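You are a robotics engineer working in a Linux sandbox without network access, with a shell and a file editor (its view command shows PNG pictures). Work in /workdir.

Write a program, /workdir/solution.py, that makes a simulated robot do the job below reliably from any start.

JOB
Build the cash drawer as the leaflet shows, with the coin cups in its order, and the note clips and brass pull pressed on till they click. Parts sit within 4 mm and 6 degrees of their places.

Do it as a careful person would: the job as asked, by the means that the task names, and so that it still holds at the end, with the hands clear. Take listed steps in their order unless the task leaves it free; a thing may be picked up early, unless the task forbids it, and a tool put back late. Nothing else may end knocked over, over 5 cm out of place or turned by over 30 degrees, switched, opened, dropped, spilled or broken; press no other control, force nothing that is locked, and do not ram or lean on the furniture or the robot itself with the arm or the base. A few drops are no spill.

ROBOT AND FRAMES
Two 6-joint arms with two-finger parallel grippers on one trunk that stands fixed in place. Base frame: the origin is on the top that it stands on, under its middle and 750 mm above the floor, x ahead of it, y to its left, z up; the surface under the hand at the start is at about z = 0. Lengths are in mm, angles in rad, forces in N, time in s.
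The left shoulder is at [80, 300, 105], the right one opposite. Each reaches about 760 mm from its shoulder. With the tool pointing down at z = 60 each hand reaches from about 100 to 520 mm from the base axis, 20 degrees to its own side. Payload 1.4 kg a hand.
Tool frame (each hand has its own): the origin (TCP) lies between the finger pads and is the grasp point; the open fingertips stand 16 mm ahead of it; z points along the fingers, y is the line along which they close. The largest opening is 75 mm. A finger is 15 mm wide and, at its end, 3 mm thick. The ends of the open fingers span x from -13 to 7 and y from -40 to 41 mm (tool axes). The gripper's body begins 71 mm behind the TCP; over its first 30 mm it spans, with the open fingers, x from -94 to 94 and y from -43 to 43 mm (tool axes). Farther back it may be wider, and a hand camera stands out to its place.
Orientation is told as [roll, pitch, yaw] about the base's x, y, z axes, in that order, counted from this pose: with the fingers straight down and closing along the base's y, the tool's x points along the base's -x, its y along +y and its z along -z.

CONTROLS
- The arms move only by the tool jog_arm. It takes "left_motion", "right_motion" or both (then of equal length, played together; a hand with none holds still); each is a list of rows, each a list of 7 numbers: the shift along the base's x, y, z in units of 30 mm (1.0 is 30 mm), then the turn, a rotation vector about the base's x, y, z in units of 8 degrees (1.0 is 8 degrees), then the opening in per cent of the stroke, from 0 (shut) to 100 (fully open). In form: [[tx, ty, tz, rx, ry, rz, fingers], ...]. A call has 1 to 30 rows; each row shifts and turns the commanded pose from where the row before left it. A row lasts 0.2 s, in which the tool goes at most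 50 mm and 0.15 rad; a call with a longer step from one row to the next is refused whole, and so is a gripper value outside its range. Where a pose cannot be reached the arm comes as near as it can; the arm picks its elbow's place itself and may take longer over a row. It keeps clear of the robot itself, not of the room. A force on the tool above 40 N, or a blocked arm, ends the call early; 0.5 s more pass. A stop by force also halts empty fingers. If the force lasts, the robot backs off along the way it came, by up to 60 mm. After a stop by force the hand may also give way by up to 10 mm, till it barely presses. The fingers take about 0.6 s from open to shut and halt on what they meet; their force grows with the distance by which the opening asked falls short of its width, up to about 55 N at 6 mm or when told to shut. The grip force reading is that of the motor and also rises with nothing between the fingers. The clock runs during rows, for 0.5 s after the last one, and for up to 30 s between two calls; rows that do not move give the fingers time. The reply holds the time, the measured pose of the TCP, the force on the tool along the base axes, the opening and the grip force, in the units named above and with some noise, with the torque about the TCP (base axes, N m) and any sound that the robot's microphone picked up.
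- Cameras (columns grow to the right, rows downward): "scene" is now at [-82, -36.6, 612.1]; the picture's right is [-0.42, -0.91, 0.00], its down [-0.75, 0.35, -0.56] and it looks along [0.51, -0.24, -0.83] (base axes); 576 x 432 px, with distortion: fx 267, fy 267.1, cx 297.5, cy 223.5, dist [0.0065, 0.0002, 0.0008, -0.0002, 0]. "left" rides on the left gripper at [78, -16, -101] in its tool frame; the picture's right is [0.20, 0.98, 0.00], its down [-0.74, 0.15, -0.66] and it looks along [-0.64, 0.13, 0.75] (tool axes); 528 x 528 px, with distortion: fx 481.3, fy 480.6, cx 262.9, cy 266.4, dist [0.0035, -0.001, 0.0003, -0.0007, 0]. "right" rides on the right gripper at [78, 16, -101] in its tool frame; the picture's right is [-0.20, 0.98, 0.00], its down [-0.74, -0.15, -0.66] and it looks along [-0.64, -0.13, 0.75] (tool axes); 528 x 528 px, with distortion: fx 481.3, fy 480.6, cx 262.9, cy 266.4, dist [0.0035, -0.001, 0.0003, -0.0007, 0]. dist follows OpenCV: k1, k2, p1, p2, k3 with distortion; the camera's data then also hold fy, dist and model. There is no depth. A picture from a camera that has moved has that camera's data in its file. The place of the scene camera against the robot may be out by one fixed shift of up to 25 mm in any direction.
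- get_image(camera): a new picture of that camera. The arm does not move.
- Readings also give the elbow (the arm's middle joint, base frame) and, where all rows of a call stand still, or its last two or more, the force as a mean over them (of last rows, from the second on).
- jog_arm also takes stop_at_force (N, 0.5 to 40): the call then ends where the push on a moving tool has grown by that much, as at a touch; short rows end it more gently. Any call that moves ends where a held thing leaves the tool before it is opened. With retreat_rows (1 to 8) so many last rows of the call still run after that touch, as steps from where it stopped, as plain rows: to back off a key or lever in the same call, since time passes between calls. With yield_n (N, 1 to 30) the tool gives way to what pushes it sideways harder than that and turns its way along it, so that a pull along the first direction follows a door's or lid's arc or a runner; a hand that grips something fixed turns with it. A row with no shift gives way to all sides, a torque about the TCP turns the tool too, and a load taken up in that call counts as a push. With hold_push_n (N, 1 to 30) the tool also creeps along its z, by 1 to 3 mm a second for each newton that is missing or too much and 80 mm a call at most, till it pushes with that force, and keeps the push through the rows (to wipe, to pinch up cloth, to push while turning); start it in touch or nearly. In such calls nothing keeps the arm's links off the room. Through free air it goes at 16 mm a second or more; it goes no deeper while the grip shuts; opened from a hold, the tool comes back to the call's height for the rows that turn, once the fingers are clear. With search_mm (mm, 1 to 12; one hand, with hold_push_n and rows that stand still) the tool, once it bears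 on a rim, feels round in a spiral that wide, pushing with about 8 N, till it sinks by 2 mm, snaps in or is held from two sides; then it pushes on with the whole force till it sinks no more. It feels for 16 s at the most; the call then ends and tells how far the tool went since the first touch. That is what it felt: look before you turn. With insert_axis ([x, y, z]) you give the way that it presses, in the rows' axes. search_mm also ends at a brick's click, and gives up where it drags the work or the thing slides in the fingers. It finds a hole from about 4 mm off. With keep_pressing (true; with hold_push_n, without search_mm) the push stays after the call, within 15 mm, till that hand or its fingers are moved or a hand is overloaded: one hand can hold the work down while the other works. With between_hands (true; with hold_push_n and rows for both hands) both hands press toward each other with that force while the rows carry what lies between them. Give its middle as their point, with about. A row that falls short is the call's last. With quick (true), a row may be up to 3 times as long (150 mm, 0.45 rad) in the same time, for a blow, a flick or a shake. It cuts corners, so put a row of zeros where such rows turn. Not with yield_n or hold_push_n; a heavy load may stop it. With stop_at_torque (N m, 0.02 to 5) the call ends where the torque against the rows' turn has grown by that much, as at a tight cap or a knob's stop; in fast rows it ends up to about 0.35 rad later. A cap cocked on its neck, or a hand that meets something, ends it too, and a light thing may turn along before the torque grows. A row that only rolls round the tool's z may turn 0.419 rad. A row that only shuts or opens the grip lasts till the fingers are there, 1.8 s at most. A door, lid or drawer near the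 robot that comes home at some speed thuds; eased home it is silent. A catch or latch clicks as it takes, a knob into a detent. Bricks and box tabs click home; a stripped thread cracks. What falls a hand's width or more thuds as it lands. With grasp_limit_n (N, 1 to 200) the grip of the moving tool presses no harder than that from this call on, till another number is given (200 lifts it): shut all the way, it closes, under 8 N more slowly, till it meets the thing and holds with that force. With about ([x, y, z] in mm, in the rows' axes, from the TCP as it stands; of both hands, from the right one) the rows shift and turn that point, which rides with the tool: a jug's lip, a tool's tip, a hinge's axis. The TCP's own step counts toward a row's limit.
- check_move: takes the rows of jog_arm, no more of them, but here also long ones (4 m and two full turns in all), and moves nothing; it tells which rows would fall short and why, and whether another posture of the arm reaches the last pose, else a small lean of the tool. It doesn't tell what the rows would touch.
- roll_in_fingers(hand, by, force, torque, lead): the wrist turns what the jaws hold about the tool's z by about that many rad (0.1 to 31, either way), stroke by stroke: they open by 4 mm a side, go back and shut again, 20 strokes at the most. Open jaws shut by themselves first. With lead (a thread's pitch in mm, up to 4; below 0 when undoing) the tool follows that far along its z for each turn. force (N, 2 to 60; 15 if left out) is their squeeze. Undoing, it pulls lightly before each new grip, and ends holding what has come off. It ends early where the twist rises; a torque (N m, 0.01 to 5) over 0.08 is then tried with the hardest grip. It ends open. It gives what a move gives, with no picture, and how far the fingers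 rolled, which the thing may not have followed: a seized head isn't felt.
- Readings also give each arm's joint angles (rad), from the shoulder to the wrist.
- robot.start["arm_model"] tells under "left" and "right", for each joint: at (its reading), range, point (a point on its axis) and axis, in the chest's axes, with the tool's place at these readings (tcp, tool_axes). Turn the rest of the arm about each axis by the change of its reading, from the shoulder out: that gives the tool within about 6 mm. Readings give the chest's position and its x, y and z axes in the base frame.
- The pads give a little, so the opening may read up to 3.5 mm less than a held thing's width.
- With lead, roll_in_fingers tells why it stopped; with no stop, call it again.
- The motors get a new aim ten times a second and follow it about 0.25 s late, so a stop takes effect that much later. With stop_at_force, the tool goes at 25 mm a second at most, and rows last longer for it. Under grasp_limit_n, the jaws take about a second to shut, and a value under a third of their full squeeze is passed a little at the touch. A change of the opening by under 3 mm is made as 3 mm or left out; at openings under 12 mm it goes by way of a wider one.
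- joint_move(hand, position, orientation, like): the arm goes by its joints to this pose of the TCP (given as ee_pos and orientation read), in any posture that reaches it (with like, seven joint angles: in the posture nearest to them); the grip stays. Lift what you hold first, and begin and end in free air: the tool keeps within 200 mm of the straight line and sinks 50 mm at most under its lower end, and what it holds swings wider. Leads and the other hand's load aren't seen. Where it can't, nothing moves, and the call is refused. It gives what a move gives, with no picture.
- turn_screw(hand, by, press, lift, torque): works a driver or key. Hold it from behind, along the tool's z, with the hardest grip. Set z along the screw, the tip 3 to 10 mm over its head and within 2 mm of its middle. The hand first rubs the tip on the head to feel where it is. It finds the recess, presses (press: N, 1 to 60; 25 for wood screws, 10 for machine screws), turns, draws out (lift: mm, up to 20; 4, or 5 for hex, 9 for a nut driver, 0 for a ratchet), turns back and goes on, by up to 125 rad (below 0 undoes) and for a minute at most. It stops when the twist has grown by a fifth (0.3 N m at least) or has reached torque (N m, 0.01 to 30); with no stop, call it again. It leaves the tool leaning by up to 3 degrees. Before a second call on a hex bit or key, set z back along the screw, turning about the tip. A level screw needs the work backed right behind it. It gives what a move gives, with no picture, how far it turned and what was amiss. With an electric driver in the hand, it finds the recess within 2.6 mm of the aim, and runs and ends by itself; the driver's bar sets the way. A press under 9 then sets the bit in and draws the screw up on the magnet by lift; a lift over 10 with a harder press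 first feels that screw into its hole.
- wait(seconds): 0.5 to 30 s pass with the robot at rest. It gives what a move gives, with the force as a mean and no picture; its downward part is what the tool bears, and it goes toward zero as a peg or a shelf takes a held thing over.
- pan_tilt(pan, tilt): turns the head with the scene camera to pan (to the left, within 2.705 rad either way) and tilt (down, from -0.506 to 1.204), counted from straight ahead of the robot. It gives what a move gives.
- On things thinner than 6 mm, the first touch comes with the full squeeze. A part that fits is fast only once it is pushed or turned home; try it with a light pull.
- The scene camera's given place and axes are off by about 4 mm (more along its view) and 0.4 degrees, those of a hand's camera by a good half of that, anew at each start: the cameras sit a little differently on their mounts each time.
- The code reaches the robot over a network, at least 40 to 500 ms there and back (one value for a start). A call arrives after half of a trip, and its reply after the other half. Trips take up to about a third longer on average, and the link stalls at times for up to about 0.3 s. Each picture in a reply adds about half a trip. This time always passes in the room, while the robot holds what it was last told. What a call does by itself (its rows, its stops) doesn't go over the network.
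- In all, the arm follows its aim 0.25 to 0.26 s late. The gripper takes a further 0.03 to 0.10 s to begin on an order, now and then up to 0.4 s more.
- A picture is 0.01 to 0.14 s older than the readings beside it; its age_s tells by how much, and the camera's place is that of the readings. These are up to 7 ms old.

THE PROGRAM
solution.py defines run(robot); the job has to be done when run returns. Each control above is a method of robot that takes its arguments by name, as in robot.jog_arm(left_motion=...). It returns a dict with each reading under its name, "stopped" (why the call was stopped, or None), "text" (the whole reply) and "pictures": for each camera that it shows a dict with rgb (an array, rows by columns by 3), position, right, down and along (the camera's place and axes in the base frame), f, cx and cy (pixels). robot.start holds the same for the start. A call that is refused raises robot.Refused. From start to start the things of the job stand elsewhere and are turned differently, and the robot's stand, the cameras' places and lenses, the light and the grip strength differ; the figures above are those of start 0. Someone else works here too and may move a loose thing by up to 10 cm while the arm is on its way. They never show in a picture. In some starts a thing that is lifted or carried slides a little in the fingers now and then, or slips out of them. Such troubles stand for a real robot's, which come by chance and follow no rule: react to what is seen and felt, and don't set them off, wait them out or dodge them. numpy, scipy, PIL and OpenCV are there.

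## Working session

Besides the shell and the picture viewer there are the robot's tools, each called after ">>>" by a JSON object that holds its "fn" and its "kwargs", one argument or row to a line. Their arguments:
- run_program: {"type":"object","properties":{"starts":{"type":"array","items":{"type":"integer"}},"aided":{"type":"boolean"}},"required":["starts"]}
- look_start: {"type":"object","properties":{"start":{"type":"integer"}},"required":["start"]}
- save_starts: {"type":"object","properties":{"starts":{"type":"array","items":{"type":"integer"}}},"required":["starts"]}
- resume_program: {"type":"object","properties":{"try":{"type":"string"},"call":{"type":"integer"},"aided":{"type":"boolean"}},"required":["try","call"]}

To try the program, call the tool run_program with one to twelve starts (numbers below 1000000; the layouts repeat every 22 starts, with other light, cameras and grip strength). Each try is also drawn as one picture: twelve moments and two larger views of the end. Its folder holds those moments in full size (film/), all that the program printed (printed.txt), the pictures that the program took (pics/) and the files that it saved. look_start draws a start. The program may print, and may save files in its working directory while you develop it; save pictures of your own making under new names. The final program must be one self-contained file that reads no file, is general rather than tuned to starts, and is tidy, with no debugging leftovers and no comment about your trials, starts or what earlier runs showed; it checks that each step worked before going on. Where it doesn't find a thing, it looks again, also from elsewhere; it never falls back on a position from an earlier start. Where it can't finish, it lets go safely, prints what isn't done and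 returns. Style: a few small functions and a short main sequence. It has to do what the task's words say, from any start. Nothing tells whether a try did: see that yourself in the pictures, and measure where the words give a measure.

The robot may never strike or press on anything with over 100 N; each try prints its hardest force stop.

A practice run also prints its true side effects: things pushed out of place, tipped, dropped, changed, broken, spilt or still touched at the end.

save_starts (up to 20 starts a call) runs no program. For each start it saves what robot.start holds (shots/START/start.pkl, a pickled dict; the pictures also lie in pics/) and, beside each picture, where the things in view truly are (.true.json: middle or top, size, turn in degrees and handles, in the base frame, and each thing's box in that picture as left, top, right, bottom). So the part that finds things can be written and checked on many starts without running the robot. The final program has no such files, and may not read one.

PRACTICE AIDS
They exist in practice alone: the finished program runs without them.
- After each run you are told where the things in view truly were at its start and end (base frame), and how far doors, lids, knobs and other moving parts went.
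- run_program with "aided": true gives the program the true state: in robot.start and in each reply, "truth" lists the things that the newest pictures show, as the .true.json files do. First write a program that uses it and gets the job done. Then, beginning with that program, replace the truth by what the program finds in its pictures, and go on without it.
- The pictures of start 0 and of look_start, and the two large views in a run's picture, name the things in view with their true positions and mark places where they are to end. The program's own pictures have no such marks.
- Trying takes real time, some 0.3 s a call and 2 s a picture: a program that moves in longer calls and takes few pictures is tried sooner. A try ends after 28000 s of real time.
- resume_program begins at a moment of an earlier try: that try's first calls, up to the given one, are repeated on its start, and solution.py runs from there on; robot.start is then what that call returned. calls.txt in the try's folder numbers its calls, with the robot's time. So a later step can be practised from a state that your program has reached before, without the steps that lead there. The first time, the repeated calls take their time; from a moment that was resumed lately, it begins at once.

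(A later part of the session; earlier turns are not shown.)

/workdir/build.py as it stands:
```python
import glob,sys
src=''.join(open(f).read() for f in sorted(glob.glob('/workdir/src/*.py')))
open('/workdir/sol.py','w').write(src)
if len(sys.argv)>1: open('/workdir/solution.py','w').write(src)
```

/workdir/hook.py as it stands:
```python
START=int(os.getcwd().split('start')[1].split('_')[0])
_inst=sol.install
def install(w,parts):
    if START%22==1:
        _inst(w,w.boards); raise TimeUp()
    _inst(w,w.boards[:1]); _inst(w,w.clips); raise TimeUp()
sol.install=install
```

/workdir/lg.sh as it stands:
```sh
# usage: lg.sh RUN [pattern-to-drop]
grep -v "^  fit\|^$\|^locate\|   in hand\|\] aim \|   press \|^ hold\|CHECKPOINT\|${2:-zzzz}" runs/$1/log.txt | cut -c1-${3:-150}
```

>>> {"fn": "run_program", "kwargs": {
  "starts": [1,23,67,89,2,24,46,68,90,112,134],
  "aided": true
}}

```text
start 1: the program ran to its end; ended at 1272 s after 401 calls; force stops 0; side effects: none; picture: runs/052_start1/film.png
truly, at the start (base frame, mm): notched cross rail middle [346.0, -560.0, 23.0], turned -90.0 degrees; drawer divider middle [270.0, -560.0, 29.0], turned -90.0 degrees; drawer divider middle [308.0, -560.0, 29.0], turned -90.0 degrees; grooved back board middle [388.0, -560.0, 32.0], turned -90.0 degrees; oak drawer front middle [141.0, -439.0, 35.0], turned 95.0 degrees; coin cup middle [311.0, 138.0, 27.0], turned 168.0 degrees; coin cup middle [173.0, -68.0, 27.0], turned 92.0 degrees; coin cup middle [107.0, 131.0, 27.0], turned -140.0 degrees; coin cup middle [144.0, -199.0, 27.0], turned 61.0 degrees; coin cup middle [225.0, 77.0, 27.0], turned -93.0 degrees; coin cup middle [88.0, -64.0, 27.0], turned 94.0 degrees; note clip middle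 [426.0, 150.0, 34.0], turned -90.0 degrees; note clip middle [426.0, 100.0, 34.0], turned -90.0 degrees; note clip middle [330.0, -7.0, 13.0], turned 86.0 degrees; brass edge pull middle [238.0, 161.0, 9.0], turned 0.0 degrees; yellow plug middle [331.0, 280.0, 7.0], turned -90.0 degrees
truly, at the end (base frame, mm): notched cross rail middle [296.0, -215.0, 25.0], turned -90.0 degrees; drawer divider middle [332.0, -261.0, 31.0], turned 0.0 degrees; drawer divider middle [332.0, -169.0, 31.0], turned 0.0 degrees; grooved back board middle [431.0, -215.0, 34.0], turned -90.0 degrees; oak drawer front middle [225.0, -215.0, 42.0], turned -90.0 degrees; coin cup middle [311.0, 138.0, 27.0], turned 168.0 degrees; coin cup middle [173.0, -68.0, 27.0], turned 92.0 degrees; coin cup middle [107.0, 131.0, 27.0], turned -140.0 degrees; coin cup middle [144.0, -199.0, 27.0], turned 61.0 degrees; coin cup middle [225.0, 77.0, 27.0], turned -93.0 degrees; coin cup middle [88.0, -64.0, 27.0], turned 94.0 degrees; note clip middle [426.0, 150.0, 34.0], turned -90.0 degrees; note clip middle [426.0, 100.0, 34.0], turned -90.0 degrees; note clip middle [330.0, -7.0, 13.0], turned 86.0 degrees; brass edge pull middle [238.0, 161.0, 9.0], turned 0.0 degrees; cash drawer case middle [338.0, -215.0, 30.0], turned -90.0 degrees
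TIME UP
END t=1271 calls=401 real=2749 cpu=478 mem=550

start 23: the program ran to its end; ended at 1258 s after 410 calls; force stops 0; side effects: none; picture: runs/052_start23/film.png
truly, at the start (base frame, mm): notched cross rail middle [346.0, -560.0, 23.0], turned -90.0 degrees; drawer divider middle [270.0, -560.0, 29.0], turned -90.0 degrees; drawer divider middle [308.0, -560.0, 29.0], turned -90.0 degrees; grooved back board middle [388.0, -560.0, 32.0], turned -90.0 degrees; oak drawer front middle [141.0, -439.0, 35.0], turned 95.0 degrees; coin cup middle [311.0, 138.0, 27.0], turned 168.0 degrees; coin cup middle [173.0, -68.0, 27.0], turned 92.0 degrees; coin cup middle [107.0, 131.0, 27.0], turned -140.0 degrees; coin cup middle [144.0, -199.0, 27.0], turned 61.0 degrees; coin cup middle [225.0, 77.0, 27.0], turned -93.0 degrees; coin cup middle [88.0, -64.0, 27.0], turned 94.0 degrees; note clip middle [426.0, 150.0, 34.0], turned -90.0 degrees; note clip middle [426.0, 100.0, 34.0], turned -90.0 degrees; note clip middle [330.0, -7.0, 13.0], turned 86.0 degrees; brass edge pull middle [238.0, 161.0, 9.0], turned 0.0 degrees; yellow plug middle [331.0, 280.0, 7.0], turned -90.0 degrees
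truly, at the end (base frame, mm): notched cross rail middle [296.0, -215.0, 25.0], turned -90.0 degrees; drawer divider middle [333.0, -261.0, 31.0], turned 0.0 degrees; drawer divider middle [332.0, -169.0, 31.0], turned 0.0 degrees; grooved back board middle [431.0, -214.0, 34.0], turned -90.0 degrees; oak drawer front middle [226.0, -215.0, 42.0], turned -90.0 degrees; coin cup middle [311.0, 138.0, 27.0], turned 168.0 degrees; coin cup middle [173.0, -68.0, 27.0], turned 92.0 degrees; coin cup middle [107.0, 131.0, 27.0], turned -140.0 degrees; coin cup middle [144.0, -199.0, 27.0], turned 61.0 degrees; coin cup middle [225.0, 77.0, 27.0], turned -93.0 degrees; coin cup middle [88.0, -64.0, 27.0], turned 94.0 degrees; note clip middle [426.0, 150.0, 34.0], turned -90.0 degrees; note clip middle [426.0, 100.0, 34.0], turned -90.0 degrees; note clip middle [330.0, -7.0, 13.0], turned 86.0 degrees; brass edge pull middle [238.0, 161.0, 9.0], turned 0.0 degrees; cash drawer case middle [338.0, -215.0, 30.0], turned -90.0 degrees
/workdir/sol.py:1348: UserWarning: Gimbal lock detected. Setting third angle to zero since it is not possible to uniquely determine all angles.
  trials = [trial for trial in weigh_poses(world, view, part, point, earlier) if trial.share > 0.52 and trial.weight > 12 and trial.score > 0]
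TIME UP
END t=1258 calls=410 real=2972 cpu=581 mem=652

start 67: the program ran to its end; ended at 1276 s after 437 calls; force stops 0; side effects: none; picture: runs/052_start67/film.png
truly, at the start (base frame, mm): notched cross rail middle [346.0, -560.0, 23.0], turned -90.0 degrees; drawer divider middle [270.0, -560.0, 29.0], turned -90.0 degrees; drawer divider middle [308.0, -560.0, 29.0], turned -90.0 degrees; grooved back board middle [388.0, -560.0, 32.0], turned -90.0 degrees; oak drawer front middle [141.0, -439.0, 35.0], turned 95.0 degrees; coin cup middle [311.0, 138.0, 27.0], turned 168.0 degrees; coin cup middle [173.0, -68.0, 27.0], turned 92.0 degrees; coin cup middle [107.0, 131.0, 27.0], turned -140.0 degrees; coin cup middle [144.0, -199.0, 27.0], turned 61.0 degrees; coin cup middle [225.0, 77.0, 27.0], turned -93.0 degrees; coin cup middle [88.0, -64.0, 27.0], turned 94.0 degrees; note clip middle [426.0, 150.0, 34.0], turned -90.0 degrees; note clip middle [426.0, 100.0, 34.0], turned -90.0 degrees; note clip middle [330.0, -7.0, 13.0], turned 86.0 degrees; brass edge pull middle [238.0, 161.0, 9.0], turned 0.0 degrees; yellow plug middle [331.0, 280.0, 7.0], turned -90.0 degrees
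truly, at the end (base frame, mm): notched cross rail middle [297.0, -216.0, 25.0], turned -90.0 degrees; drawer divider middle [334.0, -262.0, 31.0], turned 0.0 degrees; drawer divider middle [333.0, -170.0, 31.0], turned 0.0 degrees; grooved back board middle [432.0, -216.0, 34.0], turned -90.0 degrees; oak drawer front middle [227.0, -215.0, 42.0], turned -90.0 degrees; coin cup middle [311.0, 138.0, 27.0], turned 168.0 degrees; coin cup middle [173.0, -68.0, 27.0], turned 92.0 degrees; coin cup middle [107.0, 131.0, 27.0], turned -140.0 degrees; coin cup middle [144.0, -199.0, 27.0], turned 61.0 degrees; coin cup middle [225.0, 77.0, 27.0], turned -93.0 degrees; coin cup middle [88.0, -64.0, 27.0], turned 94.0 degrees; note clip middle [426.0, 150.0, 34.0], turned -90.0 degrees; note clip middle [426.0, 100.0, 34.0], turned -90.0 degrees; note clip middle [330.0, -7.0, 13.0], turned 86.0 degrees; brass edge pull middle [238.0, 161.0, 9.0], turned 0.0 degrees; cash drawer case middle [340.0, -216.0, 30.0], turned -90.0 degrees
TIME UP
END t=1276 calls=437 real=2870 cpu=518 mem=554

start 89: the program ran to its end; ended at 1262 s after 416 calls; force stops 0; side effects: none; picture: runs/052_start89/film.png
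truly, at the start (base frame, mm): notched cross rail middle [346.0, -560.0, 23.0], turned -90.0 degrees; drawer divider middle [270.0, -560.0, 29.0], turned -90.0 degrees; drawer divider middle [308.0, -560.0, 29.0], turned -90.0 degrees; grooved back board middle [388.0, -560.0, 32.0], turned -90.0 degrees; oak drawer front middle [141.0, -439.0, 35.0], turned 95.0 degrees; coin cup middle [311.0, 138.0, 27.0], turned 168.0 degrees; coin cup middle [173.0, -68.0, 27.0], turned 92.0 degrees; coin cup middle [107.0, 131.0, 27.0], turned -140.0 degrees; coin cup middle [144.0, -199.0, 27.0], turned 61.0 degrees; coin cup middle [225.0, 77.0, 27.0], turned -93.0 degrees; coin cup middle [88.0, -64.0, 27.0], turned 94.0 degrees; note clip middle [426.0, 150.0, 34.0], turned -90.0 degrees; note clip middle [426.0, 100.0, 34.0], turned -90.0 degrees; note clip middle [330.0, -7.0, 13.0], turned 86.0 degrees; brass edge pull middle [238.0, 161.0, 9.0], turned 0.0 degrees; yellow plug middle [331.0, 280.0, 7.0], turned -90.0 degrees
truly, at the end (base frame, mm): notched cross rail middle [296.0, -215.0, 25.0], turned -90.0 degrees; drawer divider middle [333.0, -261.0, 31.0], turned 0.0 degrees; drawer divider middle [332.0, -169.0, 31.0], turned 0.0 degrees; grooved back board middle [431.0, -215.0, 34.0], turned -90.0 degrees; oak drawer front middle [226.0, -215.0, 42.0], turned -90.0 degrees; coin cup middle [311.0, 138.0, 27.0], turned 168.0 degrees; coin cup middle [173.0, -68.0, 27.0], turned 92.0 degrees; coin cup middle [107.0, 131.0, 27.0], turned -140.0 degrees; coin cup middle [144.0, -199.0, 27.0], turned 61.0 degrees; coin cup middle [225.0, 77.0, 27.0], turned -93.0 degrees; coin cup middle [88.0, -64.0, 27.0], turned 94.0 degrees; note clip middle [426.0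, 150.0, 34.0], turned -90.0 degrees; note clip middle [426.0, 100.0, 34.0], turned -90.0 degrees; note clip middle [330.0, -7.0, 13.0], turned 86.0 degrees; brass edge pull middle [238.0, 161.0, 9.0], turned 0.0 degrees; cash drawer case middle [339.0, -215.0, 30.0], turned -90.0 degrees
TIME UP
END t=1262 calls=416 real=2894 cpu=538 mem=538

start 2: the program ran to its end; ended at 1654 s after 415 calls; force stops 1, the hardest at 40 N; side effects: none; picture: runs/052_start2/film.png
truly, at the start (base frame, mm): notched cross rail middle [296.0, -510.0, 23.0], turned -90.0 degrees; drawer divider middle [220.0, -510.0, 29.0], turned -90.0 degrees; drawer divider middle [258.0, -510.0, 29.0], turned -90.0 degrees; grooved back board middle [338.0, -510.0, 32.0], turned -90.0 degrees; oak drawer front middle [390.0, -510.0, 41.0], turned -90.0 degrees; coin cup middle [114.0, 41.0, 27.0], turned 51.0 degrees; coin cup middle [181.0, 185.0, 27.0], turned 17.0 degrees; coin cup middle [-13.0, 106.0, 27.0], turned -19.0 degrees; coin cup middle [69.0, -122.0, 27.0], turned -69.0 degrees; coin cup middle [282.0, 151.0, 27.0], turned -31.0 degrees; coin cup middle [240.0, 68.0, 27.0], turned -87.0 degrees; note clip middle [376.0, 200.0, 34.0], turned -90.0 degrees; note clip middle [376.0, 150.0, 34.0], turned -90.0 degrees; note clip middle [349.0, 34.0, 13.0], turned 72.0 degrees; brass edge pull middle [287.0, 258.0, 9.0], turned 177.0 degrees; yellow plug middle [290.0, 330.0, 7.0], turned -93.0 degrees
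truly, at the end (base frame, mm): notched cross rail middle [296.0, -510.0, 23.0], turned -90.0 degrees; drawer divider middle [220.0, -510.0, 29.0], turned -90.0 degrees; drawer divider middle [258.0, -510.0, 29.0], turned -90.0 degrees; grooved back board middle [381.0, -165.0, 34.0], turned -90.0 degrees; oak drawer front middle [390.0, -510.0, 41.0], turned -90.0 degrees; coin cup middle [114.0, 41.0, 27.0], turned 51.0 degrees; coin cup middle [181.0, 185.0, 27.0], turned 17.0 degrees; coin cup middle [-13.0, 106.0, 27.0], turned -19.0 degrees; coin cup middle [69.0, -122.0, 27.0], turned -69.0 degrees; coin cup middle [282.0, 151.0, 27.0], turned -31.0 degrees; coin cup middle [240.0, 68.0, 27.0], turned -87.0 degrees; note clip middle [376.0, 200.0, 34.0], turned -90.0 degrees; note clip middle [376.0, 150.0, 34.0], turned -90.0 degrees; note clip middle [387.0, 66.0, 14.0], turned -163.0 degrees; brass edge pull middle [287.0, 258.0, 9.0], turned 177.0 degrees; blue lead middle [188.0, 455.0, 3.0]
Not fitted: cross rail, divider, divider, oak front, red cup, green cup, blue cup, yellow cup, black cup, white cup, note clip, note clip, note clip, brass pull
END t=1654 calls=415 real=3239 cpu=779 mem=302

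start 24: the program ran to its end; ended at 1188 s after 473 calls; force stops 0; side effects: none; picture: runs/052_start24/film.png
truly, at the start (base frame, mm): notched cross rail middle [296.0, -510.0, 23.0], turned -90.0 degrees; drawer divider middle [220.0, -510.0, 29.0], turned -90.0 degrees; drawer divider middle [258.0, -510.0, 29.0], turned -90.0 degrees; grooved back board middle [338.0, -510.0, 32.0], turned -90.0 degrees; oak drawer front middle [390.0, -510.0, 41.0], turned -90.0 degrees; coin cup middle [114.0, 41.0, 27.0], turned 51.0 degrees; coin cup middle [181.0, 185.0, 27.0], turned 17.0 degrees; coin cup middle [-13.0, 106.0, 27.0], turned -19.0 degrees; coin cup middle [69.0, -122.0, 27.0], turned -69.0 degrees; coin cup middle [282.0, 151.0, 27.0], turned -31.0 degrees; coin cup middle [240.0, 68.0, 27.0], turned -87.0 degrees; note clip middle [376.0, 200.0, 34.0], turned -90.0 degrees; note clip middle [376.0, 150.0, 34.0], turned -90.0 degrees; note clip middle [349.0, 34.0, 13.0], turned 72.0 degrees; brass edge pull middle [287.0, 258.0, 9.0], turned 177.0 degrees; yellow plug middle [290.0, 330.0, 7.0], turned -93.0 degrees
truly, at the end (base frame, mm): notched cross rail middle [296.0, -510.0, 23.0], turned -90.0 degrees; drawer divider middle [220.0, -510.0, 29.0], turned -90.0 degrees; drawer divider middle [258.0, -510.0, 29.0], turned -90.0 degrees; grooved back board middle [381.0, -165.0, 34.0], turned -90.0 degrees; oak drawer front middle [390.0, -510.0, 41.0], turned -90.0 degrees; coin cup middle [114.0, 41.0, 27.0], turned 51.0 degrees; coin cup middle [181.0, 185.0, 27.0], turned 17.0 degrees; coin cup middle [-13.0, 106.0, 27.0], turned -19.0 degrees; coin cup middle [69.0, -122.0, 27.0], turned -69.0 degrees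; coin cup middle [278.0, 181.0, 27.0], turned -32.0 degrees; coin cup middle [240.0, 68.0, 27.0], turned -87.0 degrees; note clip middle [342.0, -165.0, 44.0], turned -90.0 degrees; note clip middle [342.0, -72.0, 44.0], turned -92.0 degrees; note clip middle [342.0, -258.0, 44.0], turned -90.0 degrees; brass edge pull middle [287.0, 258.0, 9.0], turned 177.0 degrees; cash drawer case middle [288.0, -165.0, 30.0], turned -90.0 degrees
TIME UP
END t=1187 calls=473 real=2224 cpu=313 mem=261

start 46: the program ran to its end; ended at 973 s after 350 calls; force stops 0; side effects: none; picture: runs/052_start46/film.png
truly, at the start (base frame, mm): notched cross rail middle [296.0, -510.0, 23.0], turned -90.0 degrees; drawer divider middle [220.0, -510.0, 29.0], turned -90.0 degrees; drawer divider middle [258.0, -510.0, 29.0], turned -90.0 degrees; grooved back board middle [338.0, -510.0, 32.0], turned -90.0 degrees; oak drawer front middle [390.0, -510.0, 41.0], turned -90.0 degrees; coin cup middle [114.0, 41.0, 27.0], turned 51.0 degrees; coin cup middle [181.0, 185.0, 27.0], turned 17.0 degrees; coin cup middle [-13.0, 106.0, 27.0], turned -19.0 degrees; coin cup middle [69.0, -122.0, 27.0], turned -69.0 degrees; coin cup middle [282.0, 151.0, 27.0], turned -31.0 degrees; coin cup middle [240.0, 68.0, 27.0], turned -87.0 degrees; note clip middle [376.0, 200.0, 34.0], turned -90.0 degrees; note clip middle [376.0, 150.0, 34.0], turned -90.0 degrees; note clip middle [349.0, 34.0, 13.0], turned 72.0 degrees; brass edge pull middle [287.0, 258.0, 9.0], turned 177.0 degrees; yellow plug middle [290.0, 330.0, 7.0], turned -93.0 degrees
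truly, at the end (base frame, mm): notched cross rail middle [296.0, -510.0, 23.0], turned -90.0 degrees; drawer divider middle [220.0, -510.0, 29.0], turned -90.0 degrees; drawer divider middle [258.0, -510.0, 29.0], turned -90.0 degrees; grooved back board middle [380.0, -166.0, 34.0], turned -90.0 degrees; oak drawer front middle [390.0, -510.0, 41.0], turned -90.0 degrees; coin cup middle [114.0, 41.0, 27.0], turned 51.0 degrees; coin cup middle [181.0, 185.0, 27.0], turned 17.0 degrees; coin cup middle [-13.0, 106.0, 27.0], turned -19.0 degrees; coin cup middle [69.0, -122.0, 27.0], turned -69.0 degrees; coin cup middle [282.0, 151.0, 27.0], turned -31.0 degrees; coin cup middle [240.0, 68.0, 27.0], turned -87.0 degrees; note clip middle [341.0, -74.0, 44.0], turned -89.0 degrees; note clip middle [341.0, -166.0, 44.0], turned -90.0 degrees; note clip middle [342.0, -258.0, 44.0], turned -90.0 degrees; brass edge pull middle [287.0, 258.0, 9.0], turned 177.0 degrees; cash drawer case middle [288.0, -165.0, 30.0], turned -90.0 degrees
TIME UP
END t=973 calls=350 real=2162 cpu=358 mem=307

start 68: the program ran to its end; ended at 1649 s after 625 calls; force stops 1, the hardest at 82 N; side effects: none; picture: runs/052_start68/film.png
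truly, at the start (base frame, mm): notched cross rail middle [296.0, -510.0, 23.0], turned -90.0 degrees; drawer divider middle [220.0, -510.0, 29.0], turned -90.0 degrees; drawer divider middle [258.0, -510.0, 29.0], turned -90.0 degrees; grooved back board middle [338.0, -510.0, 32.0], turned -90.0 degrees; oak drawer front middle [390.0, -510.0, 41.0], turned -90.0 degrees; coin cup middle [114.0, 41.0, 27.0], turned 51.0 degrees; coin cup middle [181.0, 185.0, 27.0], turned 17.0 degrees; coin cup middle [-13.0, 106.0, 27.0], turned -19.0 degrees; coin cup middle [69.0, -122.0, 27.0], turned -69.0 degrees; coin cup middle [282.0, 151.0, 27.0], turned -31.0 degrees; coin cup middle [240.0, 68.0, 27.0], turned -87.0 degrees; note clip middle [376.0, 200.0, 34.0], turned -90.0 degrees; note clip middle [376.0, 150.0, 34.0], turned -90.0 degrees; note clip middle [349.0, 34.0, 13.0], turned 72.0 degrees; brass edge pull middle [287.0, 258.0, 9.0], turned 177.0 degrees; yellow plug middle [290.0, 330.0, 7.0], turned -93.0 degrees
truly, at the end (base frame, mm): notched cross rail middle [296.0, -510.0, 23.0], turned -90.0 degrees; drawer divider middle [220.0, -510.0, 29.0], turned -90.0 degrees; drawer divider middle [258.0, -510.0, 29.0], turned -90.0 degrees; grooved back board middle [380.0, -165.0, 34.0], turned -90.0 degrees; oak drawer front middle [390.0, -510.0, 41.0], turned -90.0 degrees; coin cup middle [114.0, 41.0, 27.0], turned 51.0 degrees; coin cup middle [181.0, 185.0, 27.0], turned 17.0 degrees; coin cup middle [-13.0, 106.0, 27.0], turned -19.0 degrees; coin cup middle [69.0, -122.0, 27.0], turned -69.0 degrees; coin cup middle [282.0, 151.0, 27.0], turned -31.0 degrees; coin cup middle [232.0, 80.0, 27.0], turned -64.0 degrees; note clip middle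 [341.0, -165.0, 44.0], turned -90.0 degrees; note clip middle [341.0, -74.0, 44.0], turned -89.0 degrees; note clip middle [399.0, 59.0, 13.0], turned -30.0 degrees; brass edge pull middle [287.0, 258.0, 9.0], turned 177.0 degrees; blue lead middle [188.0, 455.0, 3.0]
Not fitted: cross rail, divider, divider, oak front, red cup, green cup, blue cup, yellow cup, black cup, white cup, note clip, brass pull
END t=1649 calls=625 real=3079 cpu=603 mem=259

start 90: the program ran to its end; ended at 1637 s after 499 calls; force stops 0; side effects: none; picture: runs/052_start90/film.png
truly, at the start (base frame, mm): notched cross rail middle [296.0, -510.0, 23.0], turned -90.0 degrees; drawer divider middle [220.0, -510.0, 29.0], turned -90.0 degrees; drawer divider middle [258.0, -510.0, 29.0], turned -90.0 degrees; grooved back board middle [338.0, -510.0, 32.0], turned -90.0 degrees; oak drawer front middle [390.0, -510.0, 41.0], turned -90.0 degrees; coin cup middle [114.0, 41.0, 27.0], turned 51.0 degrees; coin cup middle [181.0, 185.0, 27.0], turned 17.0 degrees; coin cup middle [-13.0, 106.0, 27.0], turned -19.0 degrees; coin cup middle [69.0, -122.0, 27.0], turned -69.0 degrees; coin cup middle [282.0, 151.0, 27.0], turned -31.0 degrees; coin cup middle [240.0, 68.0, 27.0], turned -87.0 degrees; note clip middle [376.0, 200.0, 34.0], turned -90.0 degrees; note clip middle [376.0, 150.0, 34.0], turned -90.0 degrees; note clip middle [349.0, 34.0, 13.0], turned 72.0 degrees; brass edge pull middle [287.0, 258.0, 9.0], turned 177.0 degrees; yellow plug middle [290.0, 330.0, 7.0], turned -93.0 degrees
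truly, at the end (base frame, mm): notched cross rail middle [296.0, -510.0, 23.0], turned -90.0 degrees; drawer divider middle [220.0, -510.0, 29.0], turned -90.0 degrees; drawer divider middle [258.0, -510.0, 29.0], turned -90.0 degrees; grooved back board middle [381.0, -165.0, 34.0], turned -90.0 degrees; oak drawer front middle [390.0, -510.0, 41.0], turned -90.0 degrees; coin cup middle [114.0, 41.0, 27.0], turned 51.0 degrees; coin cup middle [181.0, 185.0, 27.0], turned 17.0 degrees; coin cup middle [-13.0, 106.0, 27.0], turned -19.0 degrees; coin cup middle [69.0, -122.0, 27.0], turned -69.0 degrees; coin cup middle [281.0, 151.0, 27.0], turned -31.0 degrees; coin cup middle [240.0, 68.0, 27.0], turned -87.0 degrees; note clip middle [342.0, -165.0, 44.0], turned -90.0 degrees; note clip middle [342.0, -73.0, 44.0], turned -90.0 degrees; note clip middle [402.0, 54.0, 19.0], turned 0.0 degrees; brass edge pull middle [287.0, 258.0, 9.0], turned 177.0 degrees; blue lead middle [188.0, 455.0, 3.0]
Not fitted: cross rail, divider, divider, oak front, red cup, green cup, blue cup, yellow cup, black cup, white cup, note clip, brass pull
END t=1637 calls=499 real=3000 cpu=608 mem=258

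start 112: the program ran to its end; ended at 981 s after 380 calls; force stops 0; side effects: none; picture: runs/052_start112/film.png
truly, at the start (base frame, mm): notched cross rail middle [296.0, -510.0, 23.0], turned -90.0 degrees; drawer divider middle [220.0, -510.0, 29.0], turned -90.0 degrees; drawer divider middle [258.0, -510.0, 29.0], turned -90.0 degrees; grooved back board middle [338.0, -510.0, 32.0], turned -90.0 degrees; oak drawer front middle [390.0, -510.0, 41.0], turned -90.0 degrees; coin cup middle [114.0, 41.0, 27.0], turned 51.0 degrees; coin cup middle [181.0, 185.0, 27.0], turned 17.0 degrees; coin cup middle [-13.0, 106.0, 27.0], turned -19.0 degrees; coin cup middle [69.0, -122.0, 27.0], turned -69.0 degrees; coin cup middle [282.0, 151.0, 27.0], turned -31.0 degrees; coin cup middle [240.0, 68.0, 27.0], turned -87.0 degrees; note clip middle [376.0, 200.0, 34.0], turned -90.0 degrees; note clip middle [376.0, 150.0, 34.0], turned -90.0 degrees; note clip middle [349.0, 34.0, 13.0], turned 72.0 degrees; brass edge pull middle [287.0, 258.0, 9.0], turned 177.0 degrees; yellow plug middle [290.0, 330.0, 7.0], turned -93.0 degrees
truly, at the end (base frame, mm): notched cross rail middle [296.0, -510.0, 23.0], turned -90.0 degrees; drawer divider middle [220.0, -510.0, 29.0], turned -90.0 degrees; drawer divider middle [258.0, -510.0, 29.0], turned -90.0 degrees; grooved back board middle [380.0, -166.0, 34.0], turned -90.0 degrees; oak drawer front middle [390.0, -510.0, 41.0], turned -90.0 degrees; coin cup middle [114.0, 41.0, 27.0], turned 51.0 degrees; coin cup middle [181.0, 185.0, 27.0], turned 17.0 degrees; coin cup middle [-13.0, 106.0, 27.0], turned -19.0 degrees; coin cup middle [-12.0, -105.0, 27.0], turned -70.0 degrees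; coin cup middle [282.0, 151.0, 27.0], turned -31.0 degrees; coin cup middle [233.0, 74.0, 27.0], turned -83.0 degrees; note clip middle [341.0, -166.0, 44.0], turned -90.0 degrees; note clip middle [341.0, -74.0, 44.0], turned -90.0 degrees; note clip middle [341.0, -258.0, 44.0], turned -91.0 degrees; brass edge pull middle [287.0, 258.0, 9.0], turned 177.0 degrees; cash drawer case middle [288.0, -166.0, 30.0], turned -90.0 degrees
TIME UP
END t=981 calls=380 real=2064 cpu=312 mem=257

start 134: the program ran to its end; ended at 3354 s after 776 calls; force stops 1, the hardest at 40 N; side effects: none; picture: runs/052_start134/film.png
truly, at the start (base frame, mm): notched cross rail middle [296.0, -510.0, 23.0], turned -90.0 degrees; drawer divider middle [220.0, -510.0, 29.0], turned -90.0 degrees; drawer divider middle [258.0, -510.0, 29.0], turned -90.0 degrees; grooved back board middle [338.0, -510.0, 32.0], turned -90.0 degrees; oak drawer front middle [390.0, -510.0, 41.0], turned -90.0 degrees; coin cup middle [114.0, 41.0, 27.0], turned 51.0 degrees; coin cup middle [181.0, 185.0, 27.0], turned 17.0 degrees; coin cup middle [-13.0, 106.0, 27.0], turned -19.0 degrees; coin cup middle [69.0, -122.0, 27.0], turned -69.0 degrees; coin cup middle [282.0, 151.0, 27.0], turned -31.0 degrees; coin cup middle [240.0, 68.0, 27.0], turned -87.0 degrees; note clip middle [376.0, 200.0, 34.0], turned -90.0 degrees; note clip middle [376.0, 150.0, 34.0], turned -90.0 degrees; note clip middle [349.0, 34.0, 13.0], turned 72.0 degrees; brass edge pull middle [287.0, 258.0, 9.0], turned 177.0 degrees; yellow plug middle [290.0, 330.0, 7.0], turned -93.0 degrees
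truly, at the end (base frame, mm): notched cross rail middle [296.0, -510.0, 23.0], turned -90.0 degrees; drawer divider middle [220.0, -510.0, 29.0], turned -90.0 degrees; drawer divider middle [258.0, -510.0, 29.0], turned -90.0 degrees; grooved back board middle [380.0, -165.0, 34.0], turned -90.0 degrees; oak drawer front middle [390.0, -510.0, 41.0], turned -90.0 degrees; coin cup middle [114.0, 41.0, 27.0], turned 51.0 degrees; coin cup middle [181.0, 185.0, 27.0], turned 17.0 degrees; coin cup middle [-13.0, 106.0, 27.0], turned -19.0 degrees; coin cup middle [69.0, -122.0, 27.0], turned -69.0 degrees; coin cup middle [281.0, 156.0, 27.0], turned -34.0 degrees; coin cup middle [309.0, 112.0, 27.0], turned -51.0 degrees; note clip middle [341.0, -74.0, 44.0], turned -89.0 degrees; note clip middle [341.0, -165.0, 44.0], turned -90.0 degrees; note clip middle [394.0, 53.0, 20.0], turned -10.0 degrees; brass edge pull middle [287.0, 258.0, 9.0], turned 177.0 degrees; wire brush middle [560.0, 60.0, 120.0], turned -90.0 degrees
TIME UP
END t=3354 calls=776 real=5401 cpu=1800 mem=319
```

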